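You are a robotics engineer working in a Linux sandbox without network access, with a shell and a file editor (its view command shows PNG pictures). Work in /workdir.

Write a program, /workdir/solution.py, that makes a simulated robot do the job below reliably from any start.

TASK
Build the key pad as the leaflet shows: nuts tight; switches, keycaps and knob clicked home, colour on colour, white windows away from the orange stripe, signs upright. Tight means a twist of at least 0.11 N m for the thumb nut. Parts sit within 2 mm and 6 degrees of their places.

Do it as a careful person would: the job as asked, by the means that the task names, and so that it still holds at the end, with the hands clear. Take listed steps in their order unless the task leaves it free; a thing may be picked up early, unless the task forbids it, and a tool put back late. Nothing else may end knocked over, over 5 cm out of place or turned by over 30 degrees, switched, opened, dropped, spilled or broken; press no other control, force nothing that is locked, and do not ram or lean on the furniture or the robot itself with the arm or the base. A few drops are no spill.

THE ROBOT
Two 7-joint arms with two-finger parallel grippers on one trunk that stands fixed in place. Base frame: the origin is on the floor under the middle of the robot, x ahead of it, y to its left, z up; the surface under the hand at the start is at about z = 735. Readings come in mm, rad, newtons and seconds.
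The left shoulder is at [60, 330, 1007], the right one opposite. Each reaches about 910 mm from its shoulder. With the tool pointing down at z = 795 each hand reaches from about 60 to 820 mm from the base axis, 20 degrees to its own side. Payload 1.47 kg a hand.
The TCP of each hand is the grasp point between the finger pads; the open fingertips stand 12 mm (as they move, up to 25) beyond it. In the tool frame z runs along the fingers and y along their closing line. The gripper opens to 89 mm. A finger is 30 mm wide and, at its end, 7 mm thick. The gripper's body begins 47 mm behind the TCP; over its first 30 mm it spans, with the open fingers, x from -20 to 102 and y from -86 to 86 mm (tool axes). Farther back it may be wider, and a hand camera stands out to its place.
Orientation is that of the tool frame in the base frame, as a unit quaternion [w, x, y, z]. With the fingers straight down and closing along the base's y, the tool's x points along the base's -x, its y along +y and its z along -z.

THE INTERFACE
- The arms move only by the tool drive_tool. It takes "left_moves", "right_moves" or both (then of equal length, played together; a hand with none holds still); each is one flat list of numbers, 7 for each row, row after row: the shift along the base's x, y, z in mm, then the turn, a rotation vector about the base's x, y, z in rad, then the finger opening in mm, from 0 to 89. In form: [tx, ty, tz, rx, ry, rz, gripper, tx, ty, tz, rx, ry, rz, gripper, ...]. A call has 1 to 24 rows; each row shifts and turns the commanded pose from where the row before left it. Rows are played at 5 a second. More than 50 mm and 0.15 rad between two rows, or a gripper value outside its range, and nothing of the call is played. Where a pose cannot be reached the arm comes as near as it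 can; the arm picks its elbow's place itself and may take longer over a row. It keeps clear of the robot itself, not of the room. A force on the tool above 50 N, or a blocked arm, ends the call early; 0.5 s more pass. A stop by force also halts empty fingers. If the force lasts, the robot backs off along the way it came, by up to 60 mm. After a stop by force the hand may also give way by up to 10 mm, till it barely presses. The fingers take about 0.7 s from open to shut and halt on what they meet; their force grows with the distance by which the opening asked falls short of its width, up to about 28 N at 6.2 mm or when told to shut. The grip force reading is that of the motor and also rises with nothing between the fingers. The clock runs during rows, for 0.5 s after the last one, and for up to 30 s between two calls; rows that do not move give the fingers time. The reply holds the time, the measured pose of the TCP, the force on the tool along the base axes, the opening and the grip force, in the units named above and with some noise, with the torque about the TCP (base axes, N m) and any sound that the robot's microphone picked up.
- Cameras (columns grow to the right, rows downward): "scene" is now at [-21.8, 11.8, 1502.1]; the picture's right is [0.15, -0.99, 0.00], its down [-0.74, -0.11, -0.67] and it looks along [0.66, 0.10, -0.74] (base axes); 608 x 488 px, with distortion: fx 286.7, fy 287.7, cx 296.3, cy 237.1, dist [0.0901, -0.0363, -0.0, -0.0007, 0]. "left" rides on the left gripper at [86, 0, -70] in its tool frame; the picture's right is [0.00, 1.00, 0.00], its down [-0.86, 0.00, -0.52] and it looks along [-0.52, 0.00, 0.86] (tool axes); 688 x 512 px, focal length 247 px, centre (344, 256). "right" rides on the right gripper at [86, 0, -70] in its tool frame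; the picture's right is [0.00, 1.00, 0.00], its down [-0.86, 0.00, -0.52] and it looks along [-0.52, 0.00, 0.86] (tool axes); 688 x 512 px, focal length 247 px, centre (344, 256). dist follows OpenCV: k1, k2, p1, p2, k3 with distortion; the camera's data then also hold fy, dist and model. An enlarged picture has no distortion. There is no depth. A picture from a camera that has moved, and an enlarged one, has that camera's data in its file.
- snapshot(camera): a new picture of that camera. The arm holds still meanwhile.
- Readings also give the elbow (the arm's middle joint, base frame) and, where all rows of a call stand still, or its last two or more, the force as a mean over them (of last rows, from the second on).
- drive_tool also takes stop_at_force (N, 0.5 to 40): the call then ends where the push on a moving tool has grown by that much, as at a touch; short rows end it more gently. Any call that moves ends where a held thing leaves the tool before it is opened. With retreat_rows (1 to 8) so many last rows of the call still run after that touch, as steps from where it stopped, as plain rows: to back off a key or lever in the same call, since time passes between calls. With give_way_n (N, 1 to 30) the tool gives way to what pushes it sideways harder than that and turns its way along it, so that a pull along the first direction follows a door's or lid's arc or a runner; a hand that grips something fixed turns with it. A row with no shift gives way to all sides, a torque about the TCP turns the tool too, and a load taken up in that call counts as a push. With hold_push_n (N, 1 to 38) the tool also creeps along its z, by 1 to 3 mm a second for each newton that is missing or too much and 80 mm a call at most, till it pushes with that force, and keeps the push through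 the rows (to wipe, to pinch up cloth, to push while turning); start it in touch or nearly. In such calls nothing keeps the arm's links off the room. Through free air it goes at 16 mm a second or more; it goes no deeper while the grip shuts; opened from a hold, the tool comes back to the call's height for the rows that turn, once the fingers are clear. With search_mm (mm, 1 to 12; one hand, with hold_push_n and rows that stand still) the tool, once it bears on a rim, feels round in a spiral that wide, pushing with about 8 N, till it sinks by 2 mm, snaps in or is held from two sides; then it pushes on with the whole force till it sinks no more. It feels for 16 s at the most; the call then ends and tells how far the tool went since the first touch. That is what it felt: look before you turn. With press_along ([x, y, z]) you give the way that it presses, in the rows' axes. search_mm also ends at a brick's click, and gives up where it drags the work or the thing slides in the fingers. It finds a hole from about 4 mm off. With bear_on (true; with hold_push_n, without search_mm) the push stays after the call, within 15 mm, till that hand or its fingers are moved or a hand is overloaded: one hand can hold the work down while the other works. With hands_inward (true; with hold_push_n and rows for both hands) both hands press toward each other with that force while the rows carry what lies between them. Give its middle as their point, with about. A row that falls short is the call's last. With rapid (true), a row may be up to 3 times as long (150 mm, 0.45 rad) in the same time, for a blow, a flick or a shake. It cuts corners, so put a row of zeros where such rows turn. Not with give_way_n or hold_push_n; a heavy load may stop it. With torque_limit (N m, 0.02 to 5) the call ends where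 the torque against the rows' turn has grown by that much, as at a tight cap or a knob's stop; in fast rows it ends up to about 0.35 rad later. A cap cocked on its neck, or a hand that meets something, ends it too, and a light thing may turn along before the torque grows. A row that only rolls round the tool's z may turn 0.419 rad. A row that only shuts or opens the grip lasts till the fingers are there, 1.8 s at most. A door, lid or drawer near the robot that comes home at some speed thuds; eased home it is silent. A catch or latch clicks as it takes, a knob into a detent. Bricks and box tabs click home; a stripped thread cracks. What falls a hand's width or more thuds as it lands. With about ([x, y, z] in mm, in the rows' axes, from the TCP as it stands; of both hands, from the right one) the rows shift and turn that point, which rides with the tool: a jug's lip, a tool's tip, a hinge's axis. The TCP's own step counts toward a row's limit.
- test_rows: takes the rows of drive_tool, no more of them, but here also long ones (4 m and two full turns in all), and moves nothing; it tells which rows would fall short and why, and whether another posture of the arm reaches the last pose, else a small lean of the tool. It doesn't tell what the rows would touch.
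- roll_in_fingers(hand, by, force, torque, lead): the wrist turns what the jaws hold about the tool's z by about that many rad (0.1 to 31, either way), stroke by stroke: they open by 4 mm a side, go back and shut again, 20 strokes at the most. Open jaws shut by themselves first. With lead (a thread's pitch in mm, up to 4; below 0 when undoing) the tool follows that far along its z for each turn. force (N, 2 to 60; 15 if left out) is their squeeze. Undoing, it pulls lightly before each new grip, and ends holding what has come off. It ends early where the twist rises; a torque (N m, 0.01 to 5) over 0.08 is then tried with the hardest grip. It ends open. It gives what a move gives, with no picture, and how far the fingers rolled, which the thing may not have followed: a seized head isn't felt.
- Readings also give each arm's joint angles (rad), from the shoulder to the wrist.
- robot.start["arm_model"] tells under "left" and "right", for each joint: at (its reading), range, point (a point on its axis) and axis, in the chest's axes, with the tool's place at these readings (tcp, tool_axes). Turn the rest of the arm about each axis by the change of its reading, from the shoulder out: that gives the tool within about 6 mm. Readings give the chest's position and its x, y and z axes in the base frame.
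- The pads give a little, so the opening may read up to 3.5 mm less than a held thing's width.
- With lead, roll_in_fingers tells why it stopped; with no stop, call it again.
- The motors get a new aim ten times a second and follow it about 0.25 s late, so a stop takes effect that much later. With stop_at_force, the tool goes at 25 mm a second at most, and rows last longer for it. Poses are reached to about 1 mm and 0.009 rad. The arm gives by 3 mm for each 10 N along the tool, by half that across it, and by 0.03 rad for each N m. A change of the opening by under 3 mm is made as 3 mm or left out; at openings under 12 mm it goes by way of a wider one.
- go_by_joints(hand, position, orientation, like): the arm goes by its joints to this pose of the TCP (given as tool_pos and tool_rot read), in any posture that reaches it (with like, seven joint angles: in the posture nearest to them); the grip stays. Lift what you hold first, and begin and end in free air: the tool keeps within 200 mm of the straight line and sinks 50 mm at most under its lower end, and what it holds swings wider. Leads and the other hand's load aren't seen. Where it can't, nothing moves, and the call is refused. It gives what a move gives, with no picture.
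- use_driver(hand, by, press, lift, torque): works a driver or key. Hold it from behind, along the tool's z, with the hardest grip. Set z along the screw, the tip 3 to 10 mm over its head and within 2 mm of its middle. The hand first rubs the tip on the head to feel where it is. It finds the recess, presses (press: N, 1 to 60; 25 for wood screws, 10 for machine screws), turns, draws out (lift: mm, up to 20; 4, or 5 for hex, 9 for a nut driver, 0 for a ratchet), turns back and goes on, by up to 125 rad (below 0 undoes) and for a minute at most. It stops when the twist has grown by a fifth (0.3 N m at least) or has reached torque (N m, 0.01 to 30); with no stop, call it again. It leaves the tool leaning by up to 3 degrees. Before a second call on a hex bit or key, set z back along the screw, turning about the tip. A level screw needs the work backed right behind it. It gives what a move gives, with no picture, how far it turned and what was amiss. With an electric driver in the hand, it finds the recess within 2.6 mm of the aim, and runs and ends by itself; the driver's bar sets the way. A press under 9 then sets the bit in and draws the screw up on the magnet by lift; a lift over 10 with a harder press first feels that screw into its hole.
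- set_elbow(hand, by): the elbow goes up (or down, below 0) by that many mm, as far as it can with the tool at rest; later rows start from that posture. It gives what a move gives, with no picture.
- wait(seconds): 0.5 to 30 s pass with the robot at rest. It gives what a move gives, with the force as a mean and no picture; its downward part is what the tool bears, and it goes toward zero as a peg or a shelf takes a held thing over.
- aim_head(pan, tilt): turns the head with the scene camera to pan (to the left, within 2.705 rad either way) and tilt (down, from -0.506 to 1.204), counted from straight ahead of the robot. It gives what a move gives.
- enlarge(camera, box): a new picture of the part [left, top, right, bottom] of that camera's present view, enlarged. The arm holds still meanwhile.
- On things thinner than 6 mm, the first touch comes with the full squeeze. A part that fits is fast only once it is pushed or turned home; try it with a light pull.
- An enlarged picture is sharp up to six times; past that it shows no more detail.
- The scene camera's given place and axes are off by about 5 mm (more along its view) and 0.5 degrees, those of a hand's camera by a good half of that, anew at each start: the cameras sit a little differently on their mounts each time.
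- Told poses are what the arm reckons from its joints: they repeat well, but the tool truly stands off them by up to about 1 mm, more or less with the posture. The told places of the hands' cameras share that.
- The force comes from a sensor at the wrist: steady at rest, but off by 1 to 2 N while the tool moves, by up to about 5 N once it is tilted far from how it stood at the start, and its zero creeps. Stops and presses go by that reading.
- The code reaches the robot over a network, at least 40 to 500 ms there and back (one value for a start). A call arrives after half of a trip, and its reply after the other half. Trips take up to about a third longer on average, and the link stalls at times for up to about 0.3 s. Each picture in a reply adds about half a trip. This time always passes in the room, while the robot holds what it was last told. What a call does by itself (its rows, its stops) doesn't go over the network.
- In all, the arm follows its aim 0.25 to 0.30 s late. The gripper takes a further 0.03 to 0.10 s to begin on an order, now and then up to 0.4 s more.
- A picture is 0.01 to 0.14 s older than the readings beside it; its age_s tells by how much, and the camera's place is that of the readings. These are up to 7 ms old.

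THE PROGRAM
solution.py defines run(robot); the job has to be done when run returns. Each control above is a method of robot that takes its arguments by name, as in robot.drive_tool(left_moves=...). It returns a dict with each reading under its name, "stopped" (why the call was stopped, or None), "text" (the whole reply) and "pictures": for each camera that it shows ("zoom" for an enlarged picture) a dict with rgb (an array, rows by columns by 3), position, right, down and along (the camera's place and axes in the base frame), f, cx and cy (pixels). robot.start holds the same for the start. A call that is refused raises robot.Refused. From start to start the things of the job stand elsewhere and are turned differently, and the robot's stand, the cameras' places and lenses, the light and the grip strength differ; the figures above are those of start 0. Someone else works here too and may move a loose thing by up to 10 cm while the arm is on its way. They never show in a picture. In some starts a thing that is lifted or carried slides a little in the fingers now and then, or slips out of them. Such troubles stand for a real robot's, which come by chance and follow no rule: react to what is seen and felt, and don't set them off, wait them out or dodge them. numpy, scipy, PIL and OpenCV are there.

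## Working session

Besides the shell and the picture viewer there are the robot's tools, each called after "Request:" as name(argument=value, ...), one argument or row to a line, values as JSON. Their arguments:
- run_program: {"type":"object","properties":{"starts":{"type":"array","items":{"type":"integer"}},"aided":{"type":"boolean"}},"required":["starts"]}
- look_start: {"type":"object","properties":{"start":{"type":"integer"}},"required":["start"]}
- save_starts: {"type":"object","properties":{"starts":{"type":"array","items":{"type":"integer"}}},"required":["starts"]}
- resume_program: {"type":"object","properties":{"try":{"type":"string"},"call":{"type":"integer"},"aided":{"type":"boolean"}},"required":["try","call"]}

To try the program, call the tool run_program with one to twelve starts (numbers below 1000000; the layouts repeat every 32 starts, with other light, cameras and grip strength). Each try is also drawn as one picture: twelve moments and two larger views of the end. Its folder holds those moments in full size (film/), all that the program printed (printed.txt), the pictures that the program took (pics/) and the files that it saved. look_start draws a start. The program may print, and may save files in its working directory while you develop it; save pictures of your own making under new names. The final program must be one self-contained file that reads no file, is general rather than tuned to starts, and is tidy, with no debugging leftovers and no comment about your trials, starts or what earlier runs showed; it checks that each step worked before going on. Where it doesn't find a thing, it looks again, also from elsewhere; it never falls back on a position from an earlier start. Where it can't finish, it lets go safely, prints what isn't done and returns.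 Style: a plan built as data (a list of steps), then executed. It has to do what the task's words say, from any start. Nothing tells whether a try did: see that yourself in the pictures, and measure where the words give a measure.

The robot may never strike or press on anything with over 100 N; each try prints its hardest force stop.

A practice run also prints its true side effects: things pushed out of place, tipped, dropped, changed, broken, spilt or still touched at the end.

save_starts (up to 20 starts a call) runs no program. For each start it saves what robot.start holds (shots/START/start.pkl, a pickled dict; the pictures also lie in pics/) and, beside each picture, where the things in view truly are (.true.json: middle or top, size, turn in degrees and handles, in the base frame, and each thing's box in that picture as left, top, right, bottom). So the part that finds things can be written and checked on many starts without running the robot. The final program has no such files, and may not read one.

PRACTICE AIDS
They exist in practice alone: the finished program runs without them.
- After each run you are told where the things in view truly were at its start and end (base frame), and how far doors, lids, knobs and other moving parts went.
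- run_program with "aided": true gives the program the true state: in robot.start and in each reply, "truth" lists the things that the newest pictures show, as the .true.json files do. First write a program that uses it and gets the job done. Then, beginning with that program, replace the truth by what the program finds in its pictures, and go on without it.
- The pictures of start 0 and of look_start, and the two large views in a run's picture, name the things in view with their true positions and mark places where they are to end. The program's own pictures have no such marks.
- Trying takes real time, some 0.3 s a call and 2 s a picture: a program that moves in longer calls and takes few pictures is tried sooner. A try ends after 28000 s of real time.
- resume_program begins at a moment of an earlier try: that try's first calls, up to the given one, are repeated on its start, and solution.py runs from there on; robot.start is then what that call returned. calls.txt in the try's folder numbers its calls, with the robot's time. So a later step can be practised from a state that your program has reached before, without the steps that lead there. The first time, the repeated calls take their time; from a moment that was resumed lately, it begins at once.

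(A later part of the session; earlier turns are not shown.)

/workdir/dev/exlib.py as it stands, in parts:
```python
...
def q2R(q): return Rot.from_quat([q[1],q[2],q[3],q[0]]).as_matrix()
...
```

View /tmp/a.png

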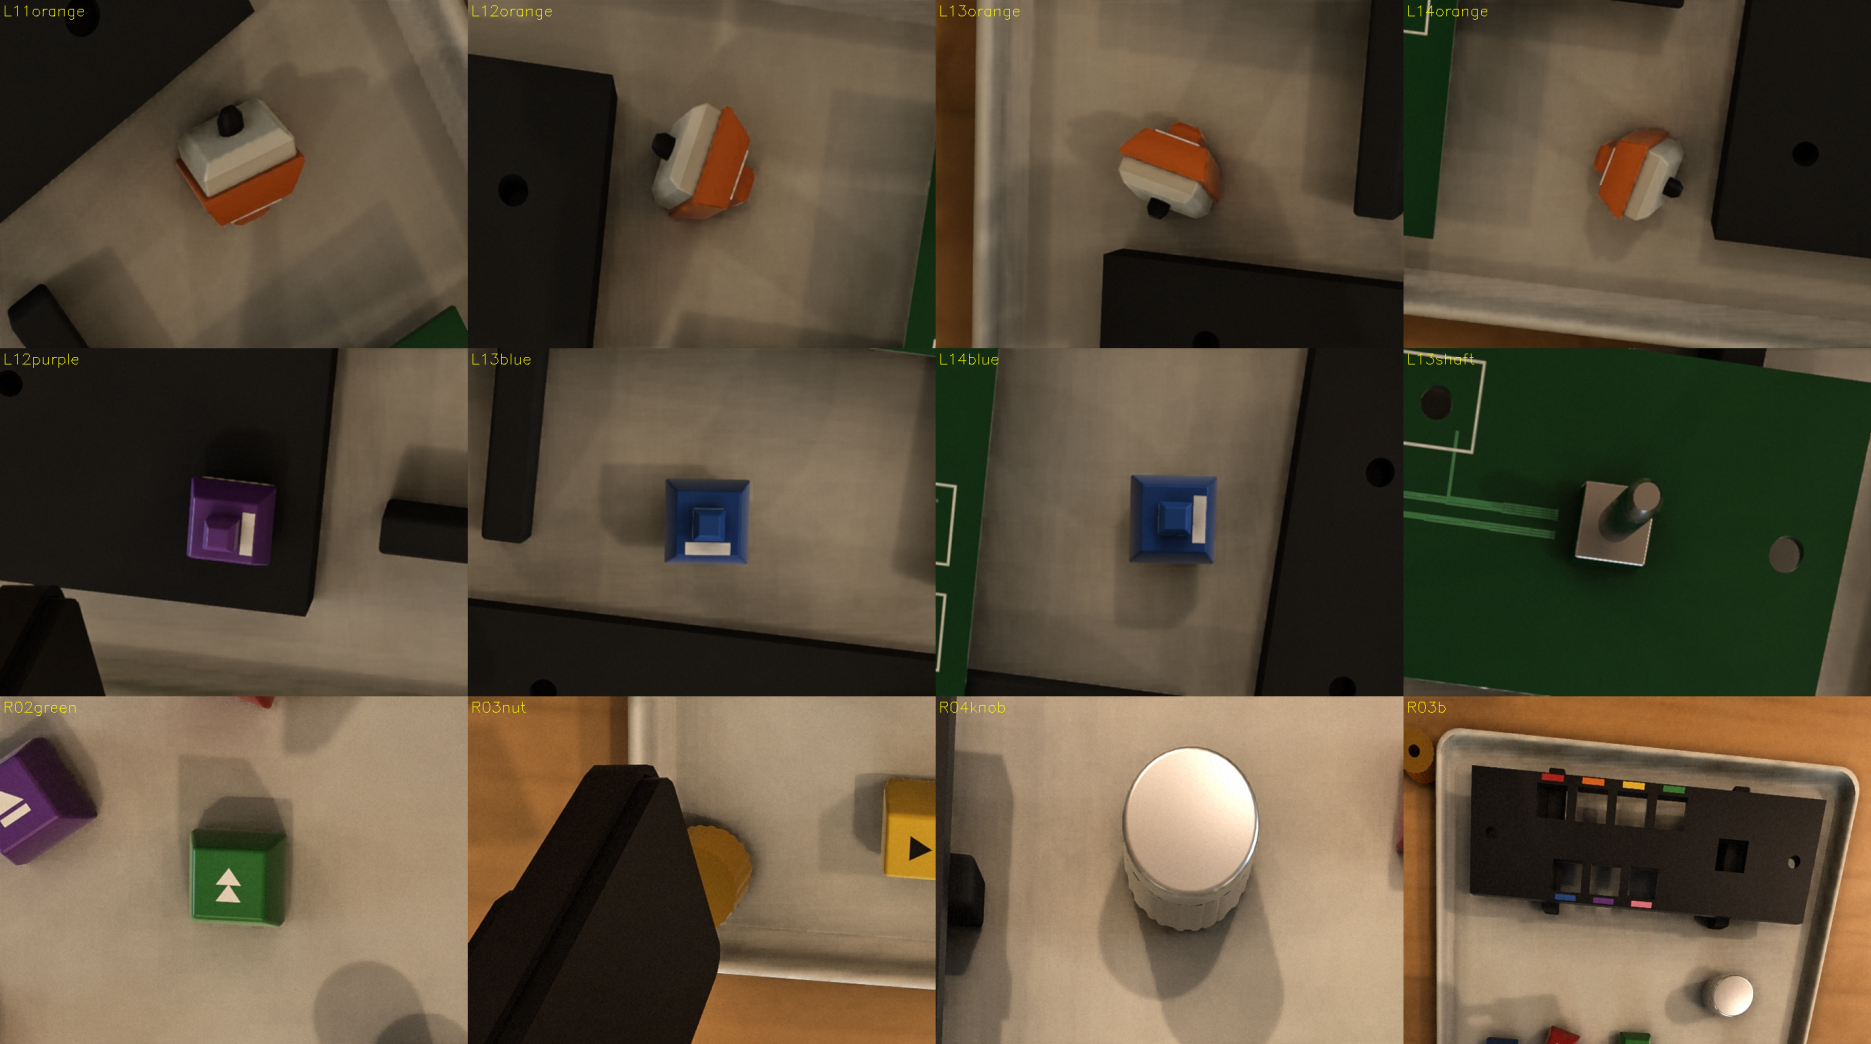

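View /tmp/b.png

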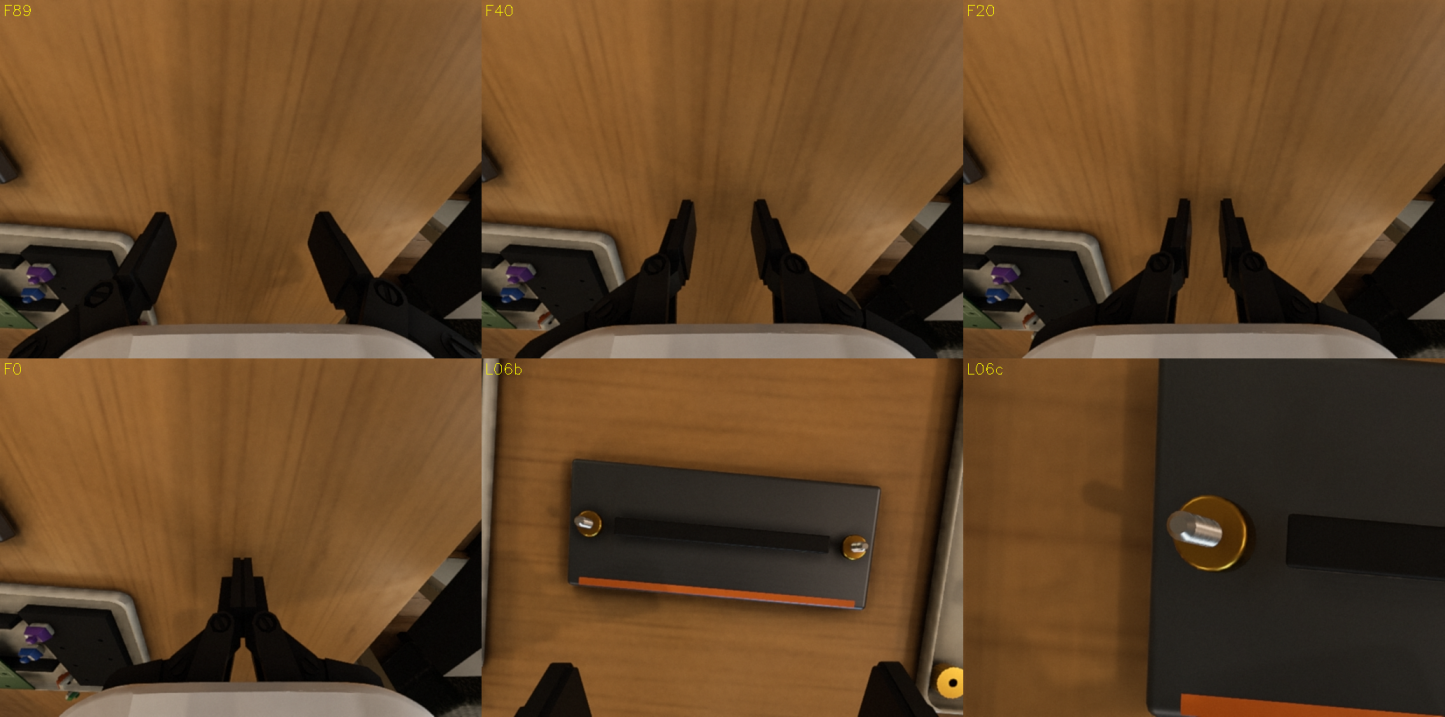

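```bash
cd /workdir; cat > dev/ba.py <<'E'
import numpy as np,cv2,pickle,glob,sys,os
from scipy.spatial.transform import Rotation as Rot
from scipy.optimize import least_squares
from scipy.sparse import lil_matrix
np.set_printoptions(precision=3,suppress=True,linewidth=150)
def load(f):
    c=pickle.load(open(f+'.pkl','rb')); c['rgb']=cv2.imread(f+'.png')[...,::-1].copy()
    M=np.array([c['right'],c['down'],c['along']]).T; u,_,v=np.linalg.svd(M); c['R']=u@v; c['p']=np.array(c['position'],float); return c
def run(d,pre):
    sts=sorted({os.path.basename(f)[:3] for f in glob.glob(f'{d}/{pre}[0-9][0-9]a.png')})
    sift=cv2.SIFT_create(4000,contrastThreshold=0.006); F=[]; cams=[]
    for s in sts:
        rays=[];des=[];wt=[]
        for f in glob.glob(f'{d}/{s}*.png'):
            c=load(f[:-4])
            if c['f']>700: continue
            k,e=sift.detectAndCompute(cv2.cvtColor(c['rgb'],cv2.COLOR_RGB2GRAY),None)
            uv=np.array([x.pt for x in k]); sz=np.array([x.size for x in k])
            r=np.c_[(uv[:,0]-.25+.5-c['cx'])/c['f'],(uv[:,1]-.25+.5-c['cy'])/c['f'],np.ones(len(uv))]
            ok=(sz<10); rays.append(r[ok]); des.append(e[ok]); wt.append(np.full(ok.sum(),c['f']))
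        F.append((np.vstack(rays),np.vstack(des),np.concatenate(wt))); cams.append((c['p'],c['R']))
    M=[]
    for i in range(len(sts)):
        for j in range(i+1,len(sts)):
            m=cv2.BFMatcher().knnMatch(F[i][1],F[j][1],k=2)
            m=np.array([(a.queryIdx,a.trainIdx) for a,b in m if a.distance<.8*b.distance])
            if not len(m): continue
            a=F[i][0][m[:,0]]; b=F[j][0][m[:,1]]
            def hit(r,c): w=r@c[1].T; return c[0]+w*((742-c[0][2])/w[:,2:])
            ok=np.linalg.norm(hit(a,cams[i])-hit(b,cams[j]),axis=1)<20
            for k in np.nonzero(ok)[0]: M.append((i,j,*a[k],*b[k],min(F[i][2][m[k,0]],F[j][2][m[k,1]])))
    M=np.array(M); I=M[:,0].astype(int); J=M[:,1].astype(int); n=len(sts); print(len(M),'matches')
    P0=np.array([c[0] for c in cams]); R0=np.array([c[1] for c in cams])
    def camsof(x):
        e=x[6:].reshape(n,6)
        R=Rot.from_rotvec(e[:,3:]/1000).as_matrix()@R0@Rot.from_rotvec(x[3:6]/1000).as_matrix(); return P0+R0@x[:3]+e[:,:3],R
    def tri(x):
        P,R=camsof(x); a=np.einsum('nij,nj->ni',R[I],M[:,2:5]); b=np.einsum('nij,nj->ni',R[J],M[:,5:8]); d=P[J]-P[I]
        nn=np.cross(a,b); l=np.linalg.norm(nn,axis=1); ta=np.sum(np.cross(d,b)*nn,1)/l**2
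        return np.sum(d*nn,1)/l/np.clip(ta,150,500)*M[:,8], P[I]+a*ta[:,None], l
    x=np.zeros(6+6*n); keep=np.ones(len(M),bool)
    for sc in(3,1,.4):
        f=lambda x:np.r_[(lambda r:np.sign(r)*np.sqrt(np.log1p((r/sc)**2))*sc)(tri(x)[0][keep])/.4,(x[6:].reshape(n,6)/[.3,.3,.3,.7,.7,.7]).ravel(),x[:6]/[3,3,3,6,6,6]]
        x=least_squares(f,x,method='lm').x; r,X,l=tri(x); keep=(abs(r)<3*sc)&(l>.1); print(sc,keep.sum(),np.median(abs(r[keep])),x[:6])
    print(np.c_[x[6:].reshape(n,6)]); z=X[keep][:,2]; print(np.histogram(z,np.arange(730,760,1.))[0])
    P,R=camsof(x); pickle.dump({s:(P[i],R[i]) for i,s in enumerate(sts)},open(f'{d}/ba{pre}.pk','wb'))
if __name__=='__main__': run(sys.argv[1],sys.argv[2])
E
time python3 dev/ba.py runs/007_start0 L;  python3 dev/ba.py runs/007_start0 R; python3 -c "
import sys; sys.path.insert(0,'dev')
from ba import *; from exlib import *
for n in ('L00a','L03b','L06c','R02a','R02green'):
    c=load('runs/007_start0/'+n); R=q2R(c['tool'][1]); print(R.T@(c['p']-c['tool'][0]),(R.T@c['R']).T.ravel(),c['f'],c['cx'],c['cy'],c['rgb'].shape)
"
```

```text
5586 matches
3 3926 0.7822232109132685 [-1.024  1.596  0.471  2.279  0.958  4.403]
1 3361 0.49202729625263913 [-1.397 -0.492  1.795 -3.004  3.39   2.321]
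0.4 2637 0.3403849124336168 [-1.4   -0.718  2.085 -3.675  3.53   2.089]
[[ 0.195  0.093 -0.038 -0.185  2.033  0.155]
 [-0.165 -0.265  0.106 -0.195 -0.431 -0.246]
 [-0.053 -0.213 -0.001  0.115  0.153 -0.084]
 [-0.016  0.126 -0.303 -0.05   0.003 -0.181]
 [-0.081  0.17  -0.027  0.343  0.15   0.107]
 [-0.145 -0.    -0.089  0.362 -0.815  0.358]
 [ 0.077  0.059 -0.139 -0.262 -0.196  0.519]
 [ 0.284 -0.205 -0.332  0.004  0.516 -0.384]
 [-0.106 -0.074  0.028  0.126 -0.246  0.487]
 [ 0.094  0.24  -0.157 -0.058  0.206 -0.71 ]
 [-0.077  0.036  0.033 -0.457 -0.71   1.019]
 [ 0.039 -0.062  0.167 -0.31  -0.637  0.293]
 [ 0.006 -0.084  0.044 -0.566  0.085 -0.132]
 [-0.115  0.318  0.057  0.142  0.035 -0.722]
 [ 0.096 -0.22   0.256 -0.119  0.046 -0.314]
 [-0.033  0.081  0.393  0.138 -0.346 -0.061]]
[ 20  23  73 142 266 405 266 127  61  36  33  30  29  31  25  30  49  45  98  60  47  54  61 133  76  31  32  30  16]
1434 matches
3 900 0.023583582050039943 [  0.191 -30.365 178.101   2.661  -0.135  -0.143]
1 900 0.02184874680219145 [  0.189 -30.336 177.899   1.022   0.131  -0.108]
0.4 527 0.27997733209199316 [-0.712 -0.588  2.39   1.453  2.49   2.342]
[[ 0.033 -0.188  0.306 -0.116 -0.367  0.272]
 [ 0.036  0.115  0.178 -0.615 -0.118  0.189]
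 [ 0.063  0.101  0.465  0.59  -0.011 -0.152]
 [-0.086  0.047 -0.545  0.316 -0.043  0.06 ]
 [-0.059 -0.126 -0.33  -0.307  0.235 -0.712]
 [ 0.012  0.051 -0.074  0.046  0.16   0.312]]
[  0   3   6   5  10   7  12  10   9   7  17  16   8   7   5   3   5   8   9   8  19  35 154  16  13  21  45  10   8]
[ 86.693   0.364 -68.571] [ 0.003  1.     0.002 -0.857  0.004 -0.514 -0.514 -0.     0.858] 247.4 344.0 256.0 (512, 688, 3)
[ 86.146   0.159 -70.263] [ 0.     1.     0.    -0.855  0.    -0.519 -0.519  0.     0.855] 494.7 342.6 345.0 (512, 688, 3)
[ 85.276   0.873 -69.949] [-0.004  1.     0.001 -0.855 -0.003 -0.519 -0.519 -0.003  0.855] 1483.0 923.7 564.8 (512, 688, 3)
[ 85.714  -0.182 -69.923] [-0.     1.     0.002 -0.857  0.001 -0.516 -0.516 -0.002  0.857] 247.4 344.0 256.0 (512, 688, 3)
[ 85.714  -0.182 -69.923] [-0.     1.     0.002 -0.856  0.001 -0.516 -0.516 -0.002  0.856] 1484.8 618.3 359.5 (512, 688, 3)
real	0m32.852s
user	0m49.509s
sys	0m0.629s
```

```bash
cd /workdir; mkdir -p src; cat > src/a_geom.py <<'E'
"""Builds the key pad: board, plate, two nuts, seven switches, seven keycaps and the knob.

Parts are found by fitting edge models to the hand cameras' pictures. The job is a list of steps;
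each step brings one part to its place and checks it there. Lengths are in mm, poses are 4 x 4.
"""
from dataclasses import dataclass, field

import cv2
import numpy as np
from scipy.spatial.transform import Rotation

# ---------------------------------------------------------------- geometry

UP = np.array([0.0, 0.0, 1.0])
DOWN = np.diag([-1.0, 1.0, -1.0])


def unit(v):
    v = np.asarray(v, float)
    return v / np.maximum(np.linalg.norm(v, axis=-1, keepdims=True), 1e-12)


def norm(v):
    return float(np.linalg.norm(v))


def rot(vector):
    return Rotation.from_rotvec(vector).as_matrix()


def rotvec(matrix):
    return Rotation.from_matrix(matrix).as_rotvec()


def turn(axis, degrees):
    return rot(unit(axis) * np.radians(degrees))


def rot_z(degrees):
    return turn(UP, degrees)


def frame(position=(0, 0, 0), axes=None):
    pose = np.eye(4)
    pose[:3, 3] = position
    if axes is not None:
        pose[:3, :3] = axes
    return pose


def inverse(pose):
    return frame(-pose[:3, :3].T @ pose[:3, 3], pose[:3, :3].T)


def apply(pose, points):
    return np.asarray(points, float) @ pose[:3, :3].T + pose[:3, 3]


def shifted(pose, by):
    return frame(pose[:3, 3] + by, pose[:3, :3])


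def angle(a, b):
    return float(np.degrees(np.arccos(np.clip(unit(a) @ unit(b), -1, 1))))


def heading(v):
    return float(np.degrees(np.arctan2(v[1], v[0])))


def level(degrees):
    return np.array([np.cos(np.radians(degrees)), np.sin(np.radians(degrees)), 0.0])


def wrap(degrees, period=360.0):
    return (degrees + period / 2) % period - period / 2


def swing(a, b):
    """The rotation vector of the shortest turn that takes direction a to direction b."""
    return unit(np.cross(a, b)) * np.radians(angle(a, b))


def tilt_of(pose):
    return angle(pose[:3, 2], UP)


def yaw_of(pose):
    return heading(rot(swing(pose[:3, 2], UP)) @ pose[:3, 0])


def levelled(pose):
    return frame(pose[:3, 3], rot_z(yaw_of(pose)))


def rectangle(x, y, width, depth):
    return np.array([[1, -1], [1, 1], [-1, 1], [-1, -1]]) * [width / 2, depth / 2] + [x, y]


def circle(x, y, diameter, sides=24):
    a = np.arange(sides) * 2 * np.pi / sides
    return np.c_[x + diameter / 2 * np.cos(a), y + diameter / 2 * np.sin(a)]


def raised(outline, z):
    return np.c_[outline, np.full(len(outline), float(z))]


E
cat > src/b_shape.py <<'E'
# ---------------------------------------------------------------- edge models

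class Shape:
    """Convex solids and flat marks, kept as points along their edges."""

    def __init__(self, spacing):
        self.spacing = spacing
        self.samples = []   # point, tangent, the two faces' normals, smooth, weight
        self.solids = []    # (corners, planes, paint)
        self.marks = []     # (corners, paint)

    def edge(self, a, b, left, right, smooth=False, weight=1.0):
        count = max(1, round(norm(b - a) / self.spacing))
        for s in (np.arange(count) + 0.5) / count:
            self.samples.append(np.r_[a + s * (b - a), unit(b - a), left, right, smooth, weight])

    def solid(self, rings, paint, weight=1.0, foot=True):
        """A convex solid through outlines at rising heights: rings of (outline, z)."""
        rings = [raised(outline, z) for outline, z in rings]
        sides = len(rings[0])
        walls = [unit(np.cross(np.roll(low, -1, 0) - low, high - low)) for low, high in zip(rings, rings[1:])]
        faces = [np.tile(-UP, (sides, 1))] + walls + [np.tile(UP, (sides, 1))]
        for k, ring in enumerate(rings):
            for i in range(sides if weight else 0):
                if k or foot:
                    self.edge(ring[i], ring[(i + 1) % sides], faces[k][i], faces[k + 1][i], False, weight)
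                if k < len(walls):
                    self.edge(ring[i], rings[k + 1][i], walls[k][i], walls[k][i - 1], sides > 8, weight)
        planes = [np.c_[wall, np.sum(wall * ring, 1)] for wall, ring in zip(walls, rings)]
        planes += [[np.r_[-UP, -rings[0][0, 2]]], [np.r_[UP, rings[-1][0, 2]]]]
        self.solids.append((np.vstack(rings), np.vstack(planes), paint))
        return self

    def block(self, rings, paint, at=(0, 0), **more):
        return self.solid([(rectangle(*at, size, size), z) for size, z in rings], paint, **more)

    def barrel(self, rings, paint, at=(0, 0), sides=24, **more):
        return self.solid([(circle(*at, size, sides), z) for size, z in rings], paint, **more)

    def mark(self, outline, z, paint, weight=1.0):
        corners = raised(outline, z)
        for a, b in zip(corners, np.roll(corners, -1, 0)):
            self.edge(a, b, UP, UP, False, weight)
        self.marks.append((corners, paint))
        return self

    def done(self):
        s = np.array(self.samples).reshape(-1, 14)
        self.points, self.tangents, self.left, self.right = s[:, 0:3], s[:, 3:6], s[:, 6:9], s[:, 9:12]
        self.smooth, self.weights = s[:, 12] > 0, s[:, 13]
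        self.corners = np.vstack([corners for corners, _, _ in self.solids])
        self.middle = (self.corners.min(0) + self.corners.max(0)) / 2
        self.radius = np.linalg.norm(self.corners - self.middle, axis=1).max()
        return self

    def hides(self, points, eye, margin=-0.05):
        """Which of the points a solid hides from the eye (both in the shape's frame)."""
        hidden = np.zeros(len(points), bool)
        for _, planes, _ in self.solids:
            room = planes[:, 3] + margin - points @ planes[:, :3].T
            rate = (eye - points) @ planes[:, :3].T
            rate[np.abs(rate) < 1e-9] = 1e-9
            enter = np.where(rate < 0, room / rate, 0).max(1)
            leave = np.where(rate > 0, room / rate, 1).min(1)
            hidden |= np.maximum(enter, 0) < np.minimum(leave, 1)
        return hidden

    def seen_edges(self, eye):
        sight = unit(eye - self.points)
        a, b = np.sum(sight * self.left, 1), np.sum(sight * self.right, 1)
        facing = np.where(self.smooth, (a > 0) != (b > 0), np.maximum(a, b) > 0.02)
        index = np.flatnonzero(facing & (np.abs(np.sum(sight * self.tangents, 1)) < 0.94))
        return index[~self.hides(self.points[index], eye)]


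E
cat > dev/fitdims.py <<'E'
import sys; sys.path.insert(0,'/workdir/dev')
exec(open('/workdir/src/a_geom.py').read()); exec(open('/workdir/src/b_shape.py').read())
from ba import load; import pickle,glob,os
from scipy.optimize import least_squares
np.set_printoptions(precision=2,suppress=True,linewidth=170)
def views(d,pat):
    out=[]
    for f in sorted(glob.glob(f'{d}/{pat}.png')):
        c=load(f[:-4]); n=os.path.basename(f); c['name']=n[:-4]
        c['p'],c['R']=pickle.load(open(f'{d}/ba{n[0]}.pk','rb'))[n[:3]]
        c['img']=cv2.GaussianBlur(np.sqrt(c['rgb'].astype(np.float32)+4)*16,(0,0),0.8); out.append(c)
    return out
def pr(c,X):
    Y=(X-c['p'])@c['R']; return Y[:,:2]/Y[:,2:]*c['f']+[c['cx']-.5,c['cy']-.5]
def measure(sh,T,c,r,shift):
    idx=sh.seen_edges(apply(inverse(T),c['p'])); X=apply(T,sh.points[idx]); k=c['f']/norm(X.mean(0)-c['p'])
    u=pr(c,X); t=unit(pr(c,X+.01*sh.tangents[idx]@T[:3,:3].T)-u); u=u+shift*k; n=t[:,::-1]*[1,-1]
    R=max(2,int(r*k)); s=np.arange(-R-2,R+3)
    g=u[:,None,None]+n[:,None,None]*s[None,:,None,None]+t[:,None,None]*np.array([-1.5,0,1.5])[None,None,:,None]
    g=g.reshape(len(u),-1,2).astype(np.float32); v=cv2.remap(c['img'],g[...,0],g[...,1],cv2.INTER_LINEAR,borderMode=cv2.BORDER_REPLICATE).reshape(len(u),len(s),3,3).mean(2)
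    m=np.linalg.norm(v[:,2:]-v[:,:-2],axis=2); pk=(m[:,1:-1]>=m[:,:-2])&(m[:,1:-1]>m[:,2:])&(m[:,1:-1]>4)
    sc=np.where(pk,np.sqrt(m[:,1:-1])*np.exp(-(s[2:-2]/R)**2),0); j=sc.argmax(1); a=np.arange(len(u)); ok=sc[a,j]>0
    m0,m1,m2=m[a,j],m[a,j+1],m[a,j+2]; off=s[j+2]+.5*(m0-m2)/np.minimum(m0-2*m1+m2,-1e-6)
    ok&=(u>5).all(1)&(u<[683,507]).all(1)
    return idx[ok],(u+n*off[:,None])[ok],n[ok],k,np.minimum(m1[ok]/15,1)
def fitdims(build,par,objs,radii=(2,1.5,1,.7,.5,.4),fixed=(),out='/tmp/a.png',show=None,flat=False,crop=None,cols=4):
    names=[k for k in par if k not in fixed]; par=dict(par); Ts=[o[0] for o in objs]; V=[(i,c) for i,o in enumerate(objs) for c in o[1]]; S=np.zeros((len(V),2))
    for it,r in enumerate(radii):
        sh=build(**par); M=[measure(sh,Ts[i],c,r,S[v]) for v,(i,c) in enumerate(V)]; n=len(names); cache={}
        def un(x):
            p=dict(par); p.update({k:par[k]+x[j] for j,k in enumerate(names)}); e=x[n:n+6*len(Ts)].reshape(-1,6)
            return p,[frame(T[:3,3]+d[:3],rot(d[3:]/20)@T[:3,:3]) for T,d in zip(Ts,e)],x[n+6*len(Ts):].reshape(-1,2)
        J=[(lambda s:(s.points-sh.points)/1e-5)(build(**{**par,k:par[k]+1e-5})) for k in names]
        def f(x):
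            p,T,s=un(x); pts=sh.points+sum(J[j]*x[j] for j in range(n)); res=[]
            for v,(i,c) in enumerate(V):
                idx,u,nn,k,w=M[v]; e=np.sum((pr(c,apply(T[i],pts[idx]))+s[v]*k-u)*nn,1)/k; sc=r/4
                res.append(np.sign(e)*np.sqrt(np.log1p((e/sc)**2))*sc*np.sqrt(w)/.1)
            return np.r_[np.concatenate(res),s.ravel()/.08,x[:n]*(1 if it else 30),[] if not flat else np.concatenate([t[:2,2] for t in T])*1e4]
        x=least_squares(f,np.r_[np.zeros(n+6*len(Ts)),S.ravel()],method='lm',max_nfev=3000).x; par,Ts,S=un(x)
    print({k:round(float(v),2) for k,v in par.items()})
    for T in Ts: print(T[:3,3],'tilt',round(tilt_of(T),1),'yaw',round(yaw_of(T),2))
    sh=build(**par); ims=[]
    for v in (show or range(len(V))):
        i,c=V[v]; idx=sh.seen_edges(apply(inverse(Ts[i]),c['p'])); u=pr(c,apply(Ts[i],sh.points[idx]))+S[v]*M[v][3]
        im=c['rgb'][...,::-1].copy(); z=1
        if crop:
            m=np.clip((u.min(0)+u.max(0))/2,crop,[688-crop,512-crop]).astype(int); z=180/crop; im=cv2.resize(im[m[1]-crop:m[1]+crop,m[0]-crop:m[0]+crop],(360,360),interpolation=cv2.INTER_CUBIC); u=(u-(m-crop)+.5)*z-.5
        for q in u: cv2.circle(im,tuple((q*16).astype(int)),12,(0,255,0),-1,cv2.LINE_AA,4)
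        ims.append(im)
    ims+=[ims[0]*0]*(-len(ims)%cols); cv2.imwrite(out,np.vstack([np.hstack(ims[k:k+cols]) for k in range(0,len(ims),cols)]))
    return par,Ts
def ortho(c,T,x0,x1,y0,y1,z,k):
    X,Y=np.meshgrid(np.arange(x0,x1,1/k),np.arange(y1,y0,-1/k)); u=pr(c,apply(T,np.c_[X.ravel(),Y.ravel(),np.full(X.size,z)])).reshape(*X.shape,2).astype(np.float32)
    return cv2.remap(c['rgb'][...,::-1].copy(),u[...,0],u[...,1],cv2.INTER_CUBIC)
E
cat > /tmp/t.py <<'E'
exec(open('/workdir/dev/fitdims.py').read())
d='/workdir/runs/007_start0'
def sw(fl,top,h,s0,s1,hs1,hs,ww,wd,wy,lo,lo2,l1,l2,pg,pg2,p1,p2,f1):
    s=Shape(.8).block([(fl,0),(top,h)],'c').block([(s0,h),(s1,hs)],'c').mark(rectangle(0,wy,ww,wd),h+.1,'w')
    s.block([(lo2,-l2),(lo,-l1),(lo,0)],'w').barrel([(pg2,-p2),(pg,-p1),(pg,-l2)],'k',sides=12)
    return s.done()
par=dict(fl=15.6,top=11,h=6,s0=6,s1=4.5,hs1=9,hs=9.6,ww=8.4,wd=2.2,wy=4.3,lo=13.8,lo2=11.5,l1=3,l2=5,pg=3.8,pg2=2.4,p1=7,p2=8.3,f1=1)
To=frame([686,448,746],rot_z(70)@turn([1,0,0],110))
V=views(d,'L*orange')
# initial direction of orange from the pictures: try all yaws
def score(T):
    sh=sw(**par); s=0
    for c in V:
        u=pr(c,apply(T,[[0,0,-7],[0,0,4]])).astype(int); a=c['rgb'][u[0,1],u[0,0]].astype(int); b=c['rgb'][u[1,1],u[1,0]].astype(int); s+=-a[0]+b[0]-b[2]
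    return s
To=max([frame([686,448,746],rot_z(y)@turn([1,0,0],110)) for y in (70,160,250,340)],key=score)
fitdims(sw,par,[(frame([681,372,747.5],rot_z(89)),views(d,'L*blue')),(frame([639,324,753.5],rot_z(-97)),views(d,'L*purple')),(To,V)],fixed=('hs1','f1'),crop=110,cols=5)
E
time python3 /tmp/t.py
```

```text
Traceback (most recent call last):
  File "/tmp/t.py", line 17, in <module>
    fitdims(sw,par,[(frame([681,372,747.5],rot_z(89)),views(d,'L*blue')),(frame([639,324,753.5],rot_z(-97)),views(d,'L*purple')),(To,V)],fixed=('hs1','f1'),crop=110,cols=5)
    ~~~~~~~^^^^^^^^^^^^^^^^^^^^^^^^^^^^^^^^^^^^^^^^^^^^^^^^^^^^^^^^^^^^^^^^^^^^^^^^^^^^^^^^^^^^^^^^^^^^^^^^^^^^^^^^^^^^^^^^^^^^^^^^^^^^^^^^^^^^^^^^^^^^^^^^^^^^^^^^^^^^^^^^^
  File "<string>", line 33, in fitdims
  File "<string>", line 33, in <lambda>
ValueError: operands could not be broadcast together with shapes (580,3) (578,3) 

real	0m0.758s
user	0m0.745s
sys	0m0.141s
```

View /tmp/a.png

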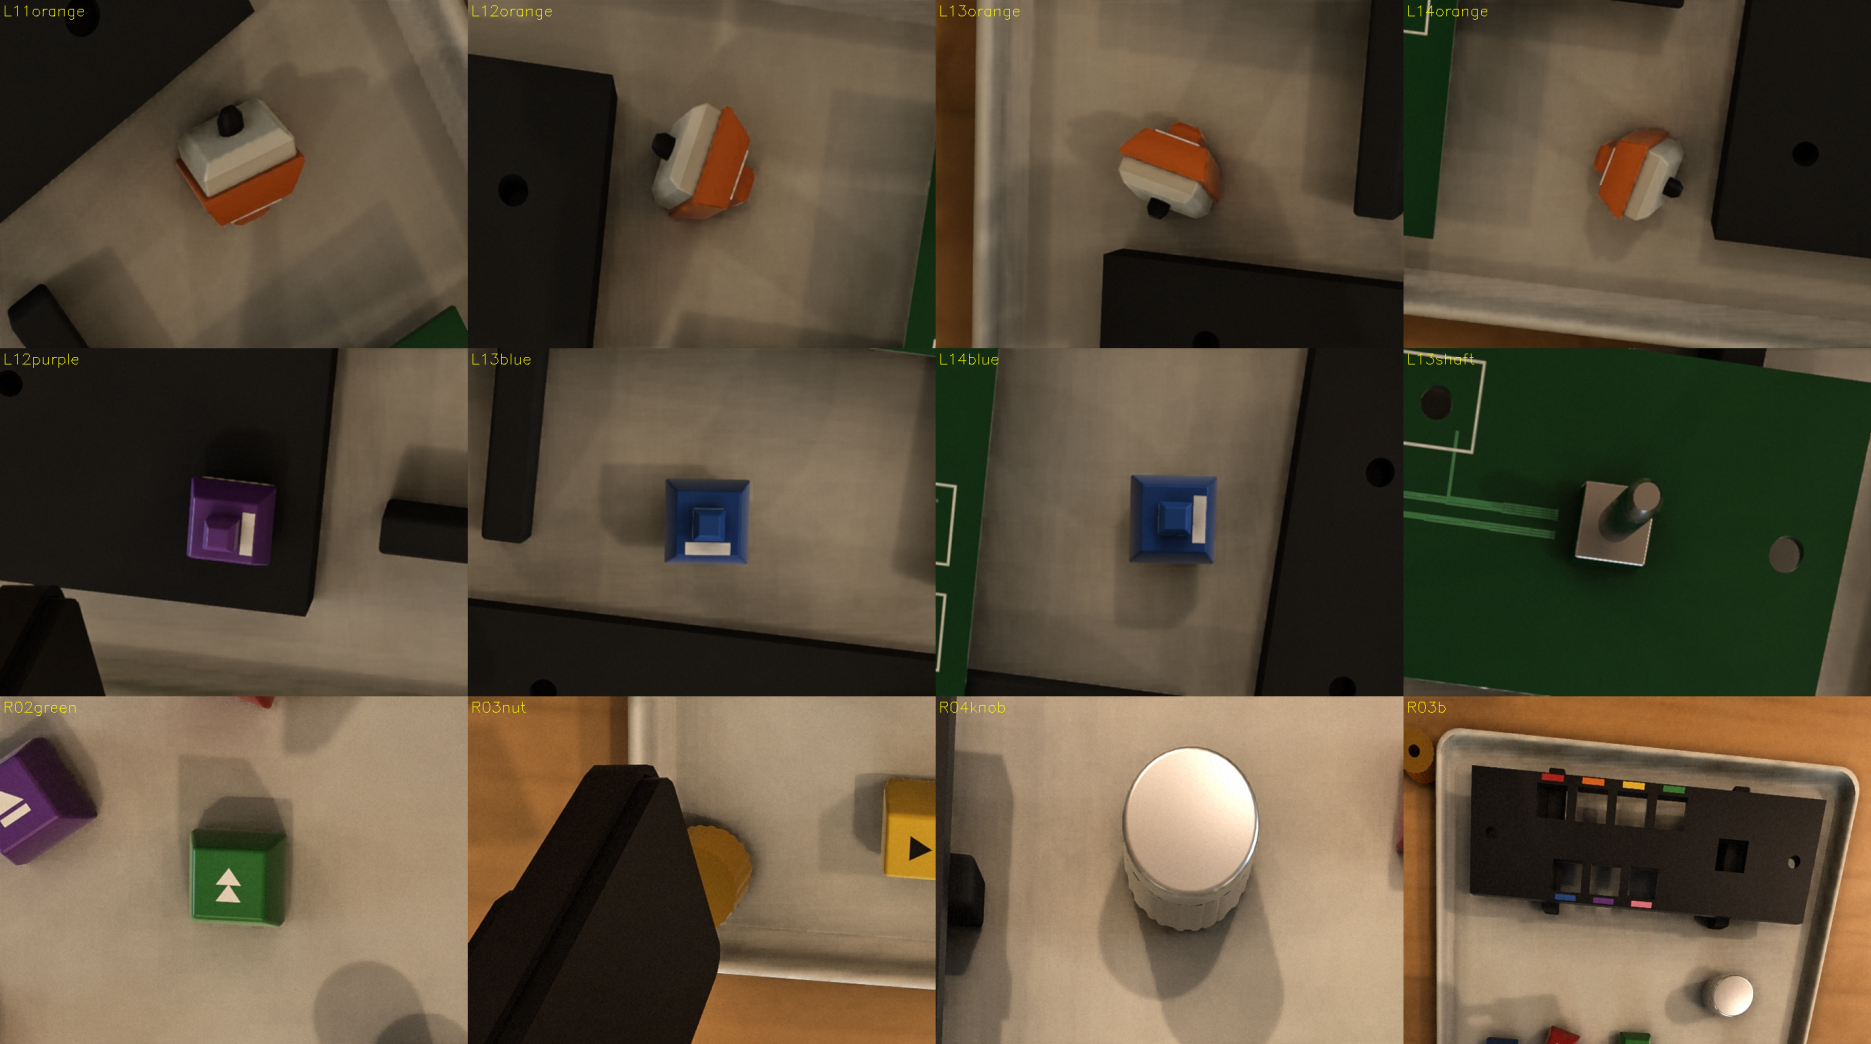

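```bash
cd /workdir; rm /tmp/a.png; sed -i 's/names=\[k for k in par if k not in fixed\]; par=dict(par);/names=[k for k in par if k not in fixed]; par={k:v+(.00137*(i+1) if k in names else 0) for i,(k,v) in enumerate(par.items())};/' dev/fitdims.py; time python3 /tmp/t.py
```

```text
{'fl': 15.73, 'top': 11.5, 'h': 6.46, 's0': 5.72, 's1': 5.72, 'hs1': 9.0, 'hs': 9.03, 'ww': 8.19, 'wd': 2.34, 'wy': 4.51, 'lo': 14.48, 'lo2': 11.39, 'l1': 0.1, 'l2': 4.31, 'pg': 3.73, 'pg2': 2.4, 'p1': 4.41, 'p2': 7.48, 'f1': 1.0}
[680.47 372.51 747.21] tilt 1.2 yaw 88.71
[638.19 324.62 754.05] tilt 0.6 yaw -97.48
[684.14 448.22 747.93] tilt 109.7 yaw 69.78
real	0m7.906s
user	0m8.018s
sys	0m0.080s
```

View /tmp/a.png

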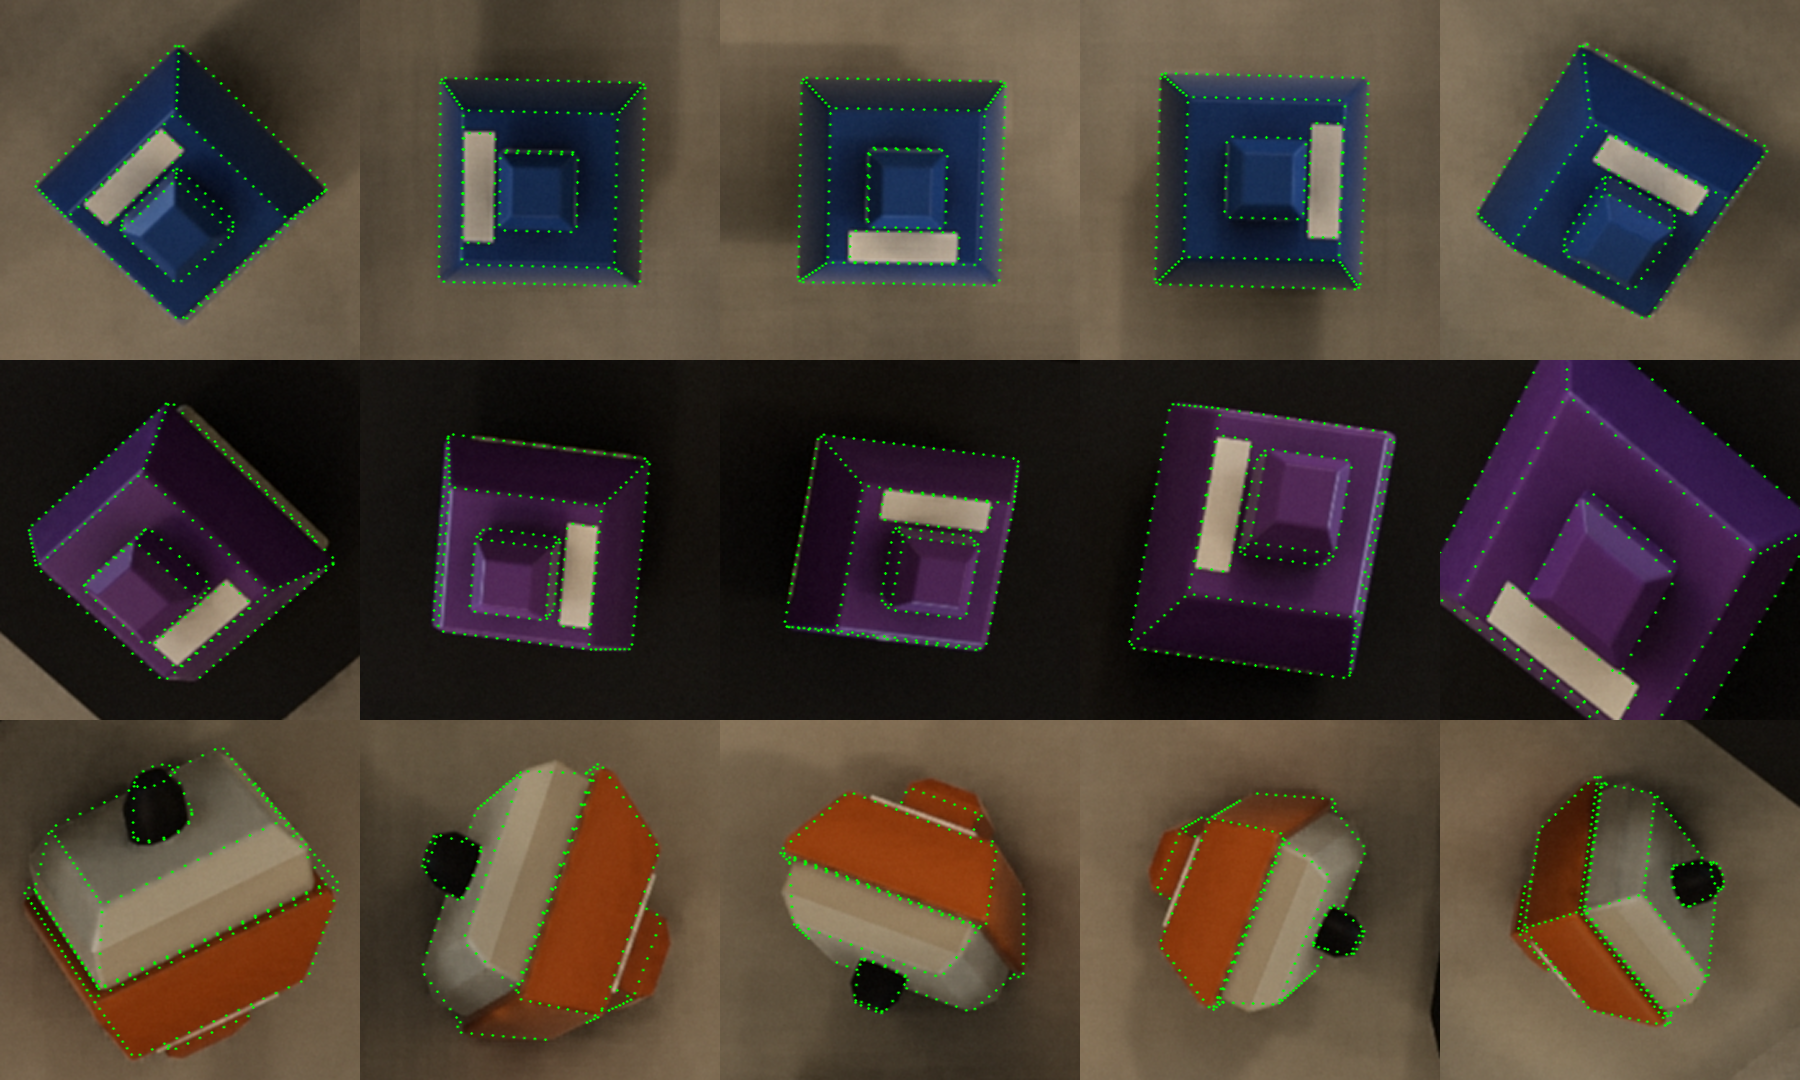

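```bash
cd /workdir; rm /tmp/a.png; cat > /tmp/t.py <<'E'
exec(open('/workdir/dev/fitdims.py').read())
d='/workdir/runs/007_start0'
def sw(fl,top,h,s0,s1,hs1,hs,ww,wd,wy,wz,lo,lo2,l1,l2,pg,pg2,p1,p2):
    s=Shape(.8).block([(fl,0),(top,h)],'c').block([(s0,h),(s0,hs1),(s1,hs)],'c').mark(rectangle(0,wy,ww,wd),wz,'w')
    s.block([(lo2,-l2),(lo,-l1),(lo,0)],'w').barrel([(pg2,-p2),(pg,-p1),(pg,-l2)],'k',sides=12)
    return s.done()
par=dict(fl=15.7,top=11.3,h=6.2,s0=5.7,s1=3.8,hs1=9,hs=10.2,ww=8.2,wd=2.3,wy=4.5,wz=6.55,lo=13.9,lo2=10.4,l1=2.4,l2=5,pg=3.8,pg2=2.,p1=6.4,p2=7.9)
fitdims(sw,par,[(frame([680.47,372.51,747.21],rot_z(88.7)),views(d,'L*blue')),(frame([638.19,324.62,754.05],rot_z(-97.5)),views(d,'L*purple')),(frame([684.14,448.22,747.93],rot_z(69.8)@turn([1,0,0],109.7)),views(d,'L*orange'))],radii=(.7,.6,.5,.4,.3),crop=100,cols=5,show=[10,11,12,13,14],out='/tmp/1.png')
def cap(b,t,h): return Shape(.8).block([(b,0),(t,h)],'c').done()
fitdims(cap,dict(b=18,t=14,h=12),[(frame([614,-102,739],rot_z(87)),views(d,'R*green')[:5])],crop=110,cols=5,out='/tmp/2.png',flat=True)
def base(L,W,h,sx,sy,sl,sw,dx,dy,sd,sh,st,st2,h1,h2,rl,rw,rh,rx):
    s=Shape(2).solid([(rectangle(0,0,L,W),0),(rectangle(0,0,L,W),h)],'k').mark(rectangle(sx,sy,sl,sw),h+.1,'o')
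    s.solid([(rectangle(rx,dy,rl,rw),h),(rectangle(rx,dy,rl,rw),rh)],'k'); s.spacing=.8
    for x in(-dx,dx): s.barrel([(sd,h),(sd,sh)],'b',at=(x,dy)).barrel([(st,sh),(st,h1),(st2,h2)],'s',at=(x,dy),sides=12)
    return s.done()
V=views(d,'L0*b')+views(d,'L0*c')
fitdims(base,dict(L=176,W=72,h=12,sx=0,sy=-33,sl=164,sw=4,dx=76,dy=0,sd=13,sh=17,st=5,st2=3,h1=32.5,h2=34,rl=120,rw=9,rh=17,rx=0),[(frame([640,139,735],rot_z(-95)),V)],radii=(3,2.5,2,1.5,1,.7,.5),crop=110,cols=5,show=[11,12,13,16,17],out='/tmp/3.png',flat=True)
ims=[ortho(views(d,'L13b')[0],frame([744,372,0],rot_z(-97)),-90,90,-35,35,752.6,5),ortho(views(d,'R03b')[0],frame([716,-103,0],rot_z(-95)),-90,90,-35,35,756,5)]
ims[1]=np.clip(np.sqrt(ims[1]/255.)*300,0,255).astype(np.uint8)
cv2.imwrite('/tmp/a.png',np.vstack([cv2.imread(f'/tmp/{i}.png') for i in(1,2,3)]+[np.hstack(ims)]))
E
time python3 /tmp/t.py
```

```text
{'fl': 15.65, 'top': 11.38, 'h': 6.38, 's0': 5.71, 's1': 3.46, 'hs1': 9.11, 'hs': 10.3, 'ww': 8.2, 'wd': 2.33, 'wy': 4.46, 'wz': 6.3, 'lo': 13.82, 'lo2': 11.04, 'l1': 2.62, 'l2': 4.47, 'pg': 3.71, 'pg2': 2.12, 'p1': 6.25, 'p2': 7.65}
[680.44 372.52 747.61] tilt 0.9 yaw 88.76
[638.18 324.46 754.03] tilt 2.1 yaw -97.47
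[684.23 448.04 748.15] tilt 110.0 yaw 70.38
{'b': 17.54, 't': 12.88, 'h': 12.49}
[ 614.13 -103.05  739.34] tilt 0.0 yaw 86.34
{'L': 172.73, 'W': 70.01, 'h': 7.71, 'sx': 0.12, 'sy': -32.77, 'sl': 160.36, 'sw': 4.43, 'dx': 73.98, 'dy': -0.13, 'sd': 13.72, 'sh': 12.98, 'st': 5.13, 'st2': 3.18, 'h1': 25.59, 'h2': 27.45, 'rl': 119.59, 'rw': 9.11, 'rh': 13.13, 'rx': 0.14}
[639.69 139.44 741.72] tilt 0.0 yaw -95.01
real	0m22.849s
user	0m24.202s
sys	0m0.361s
```

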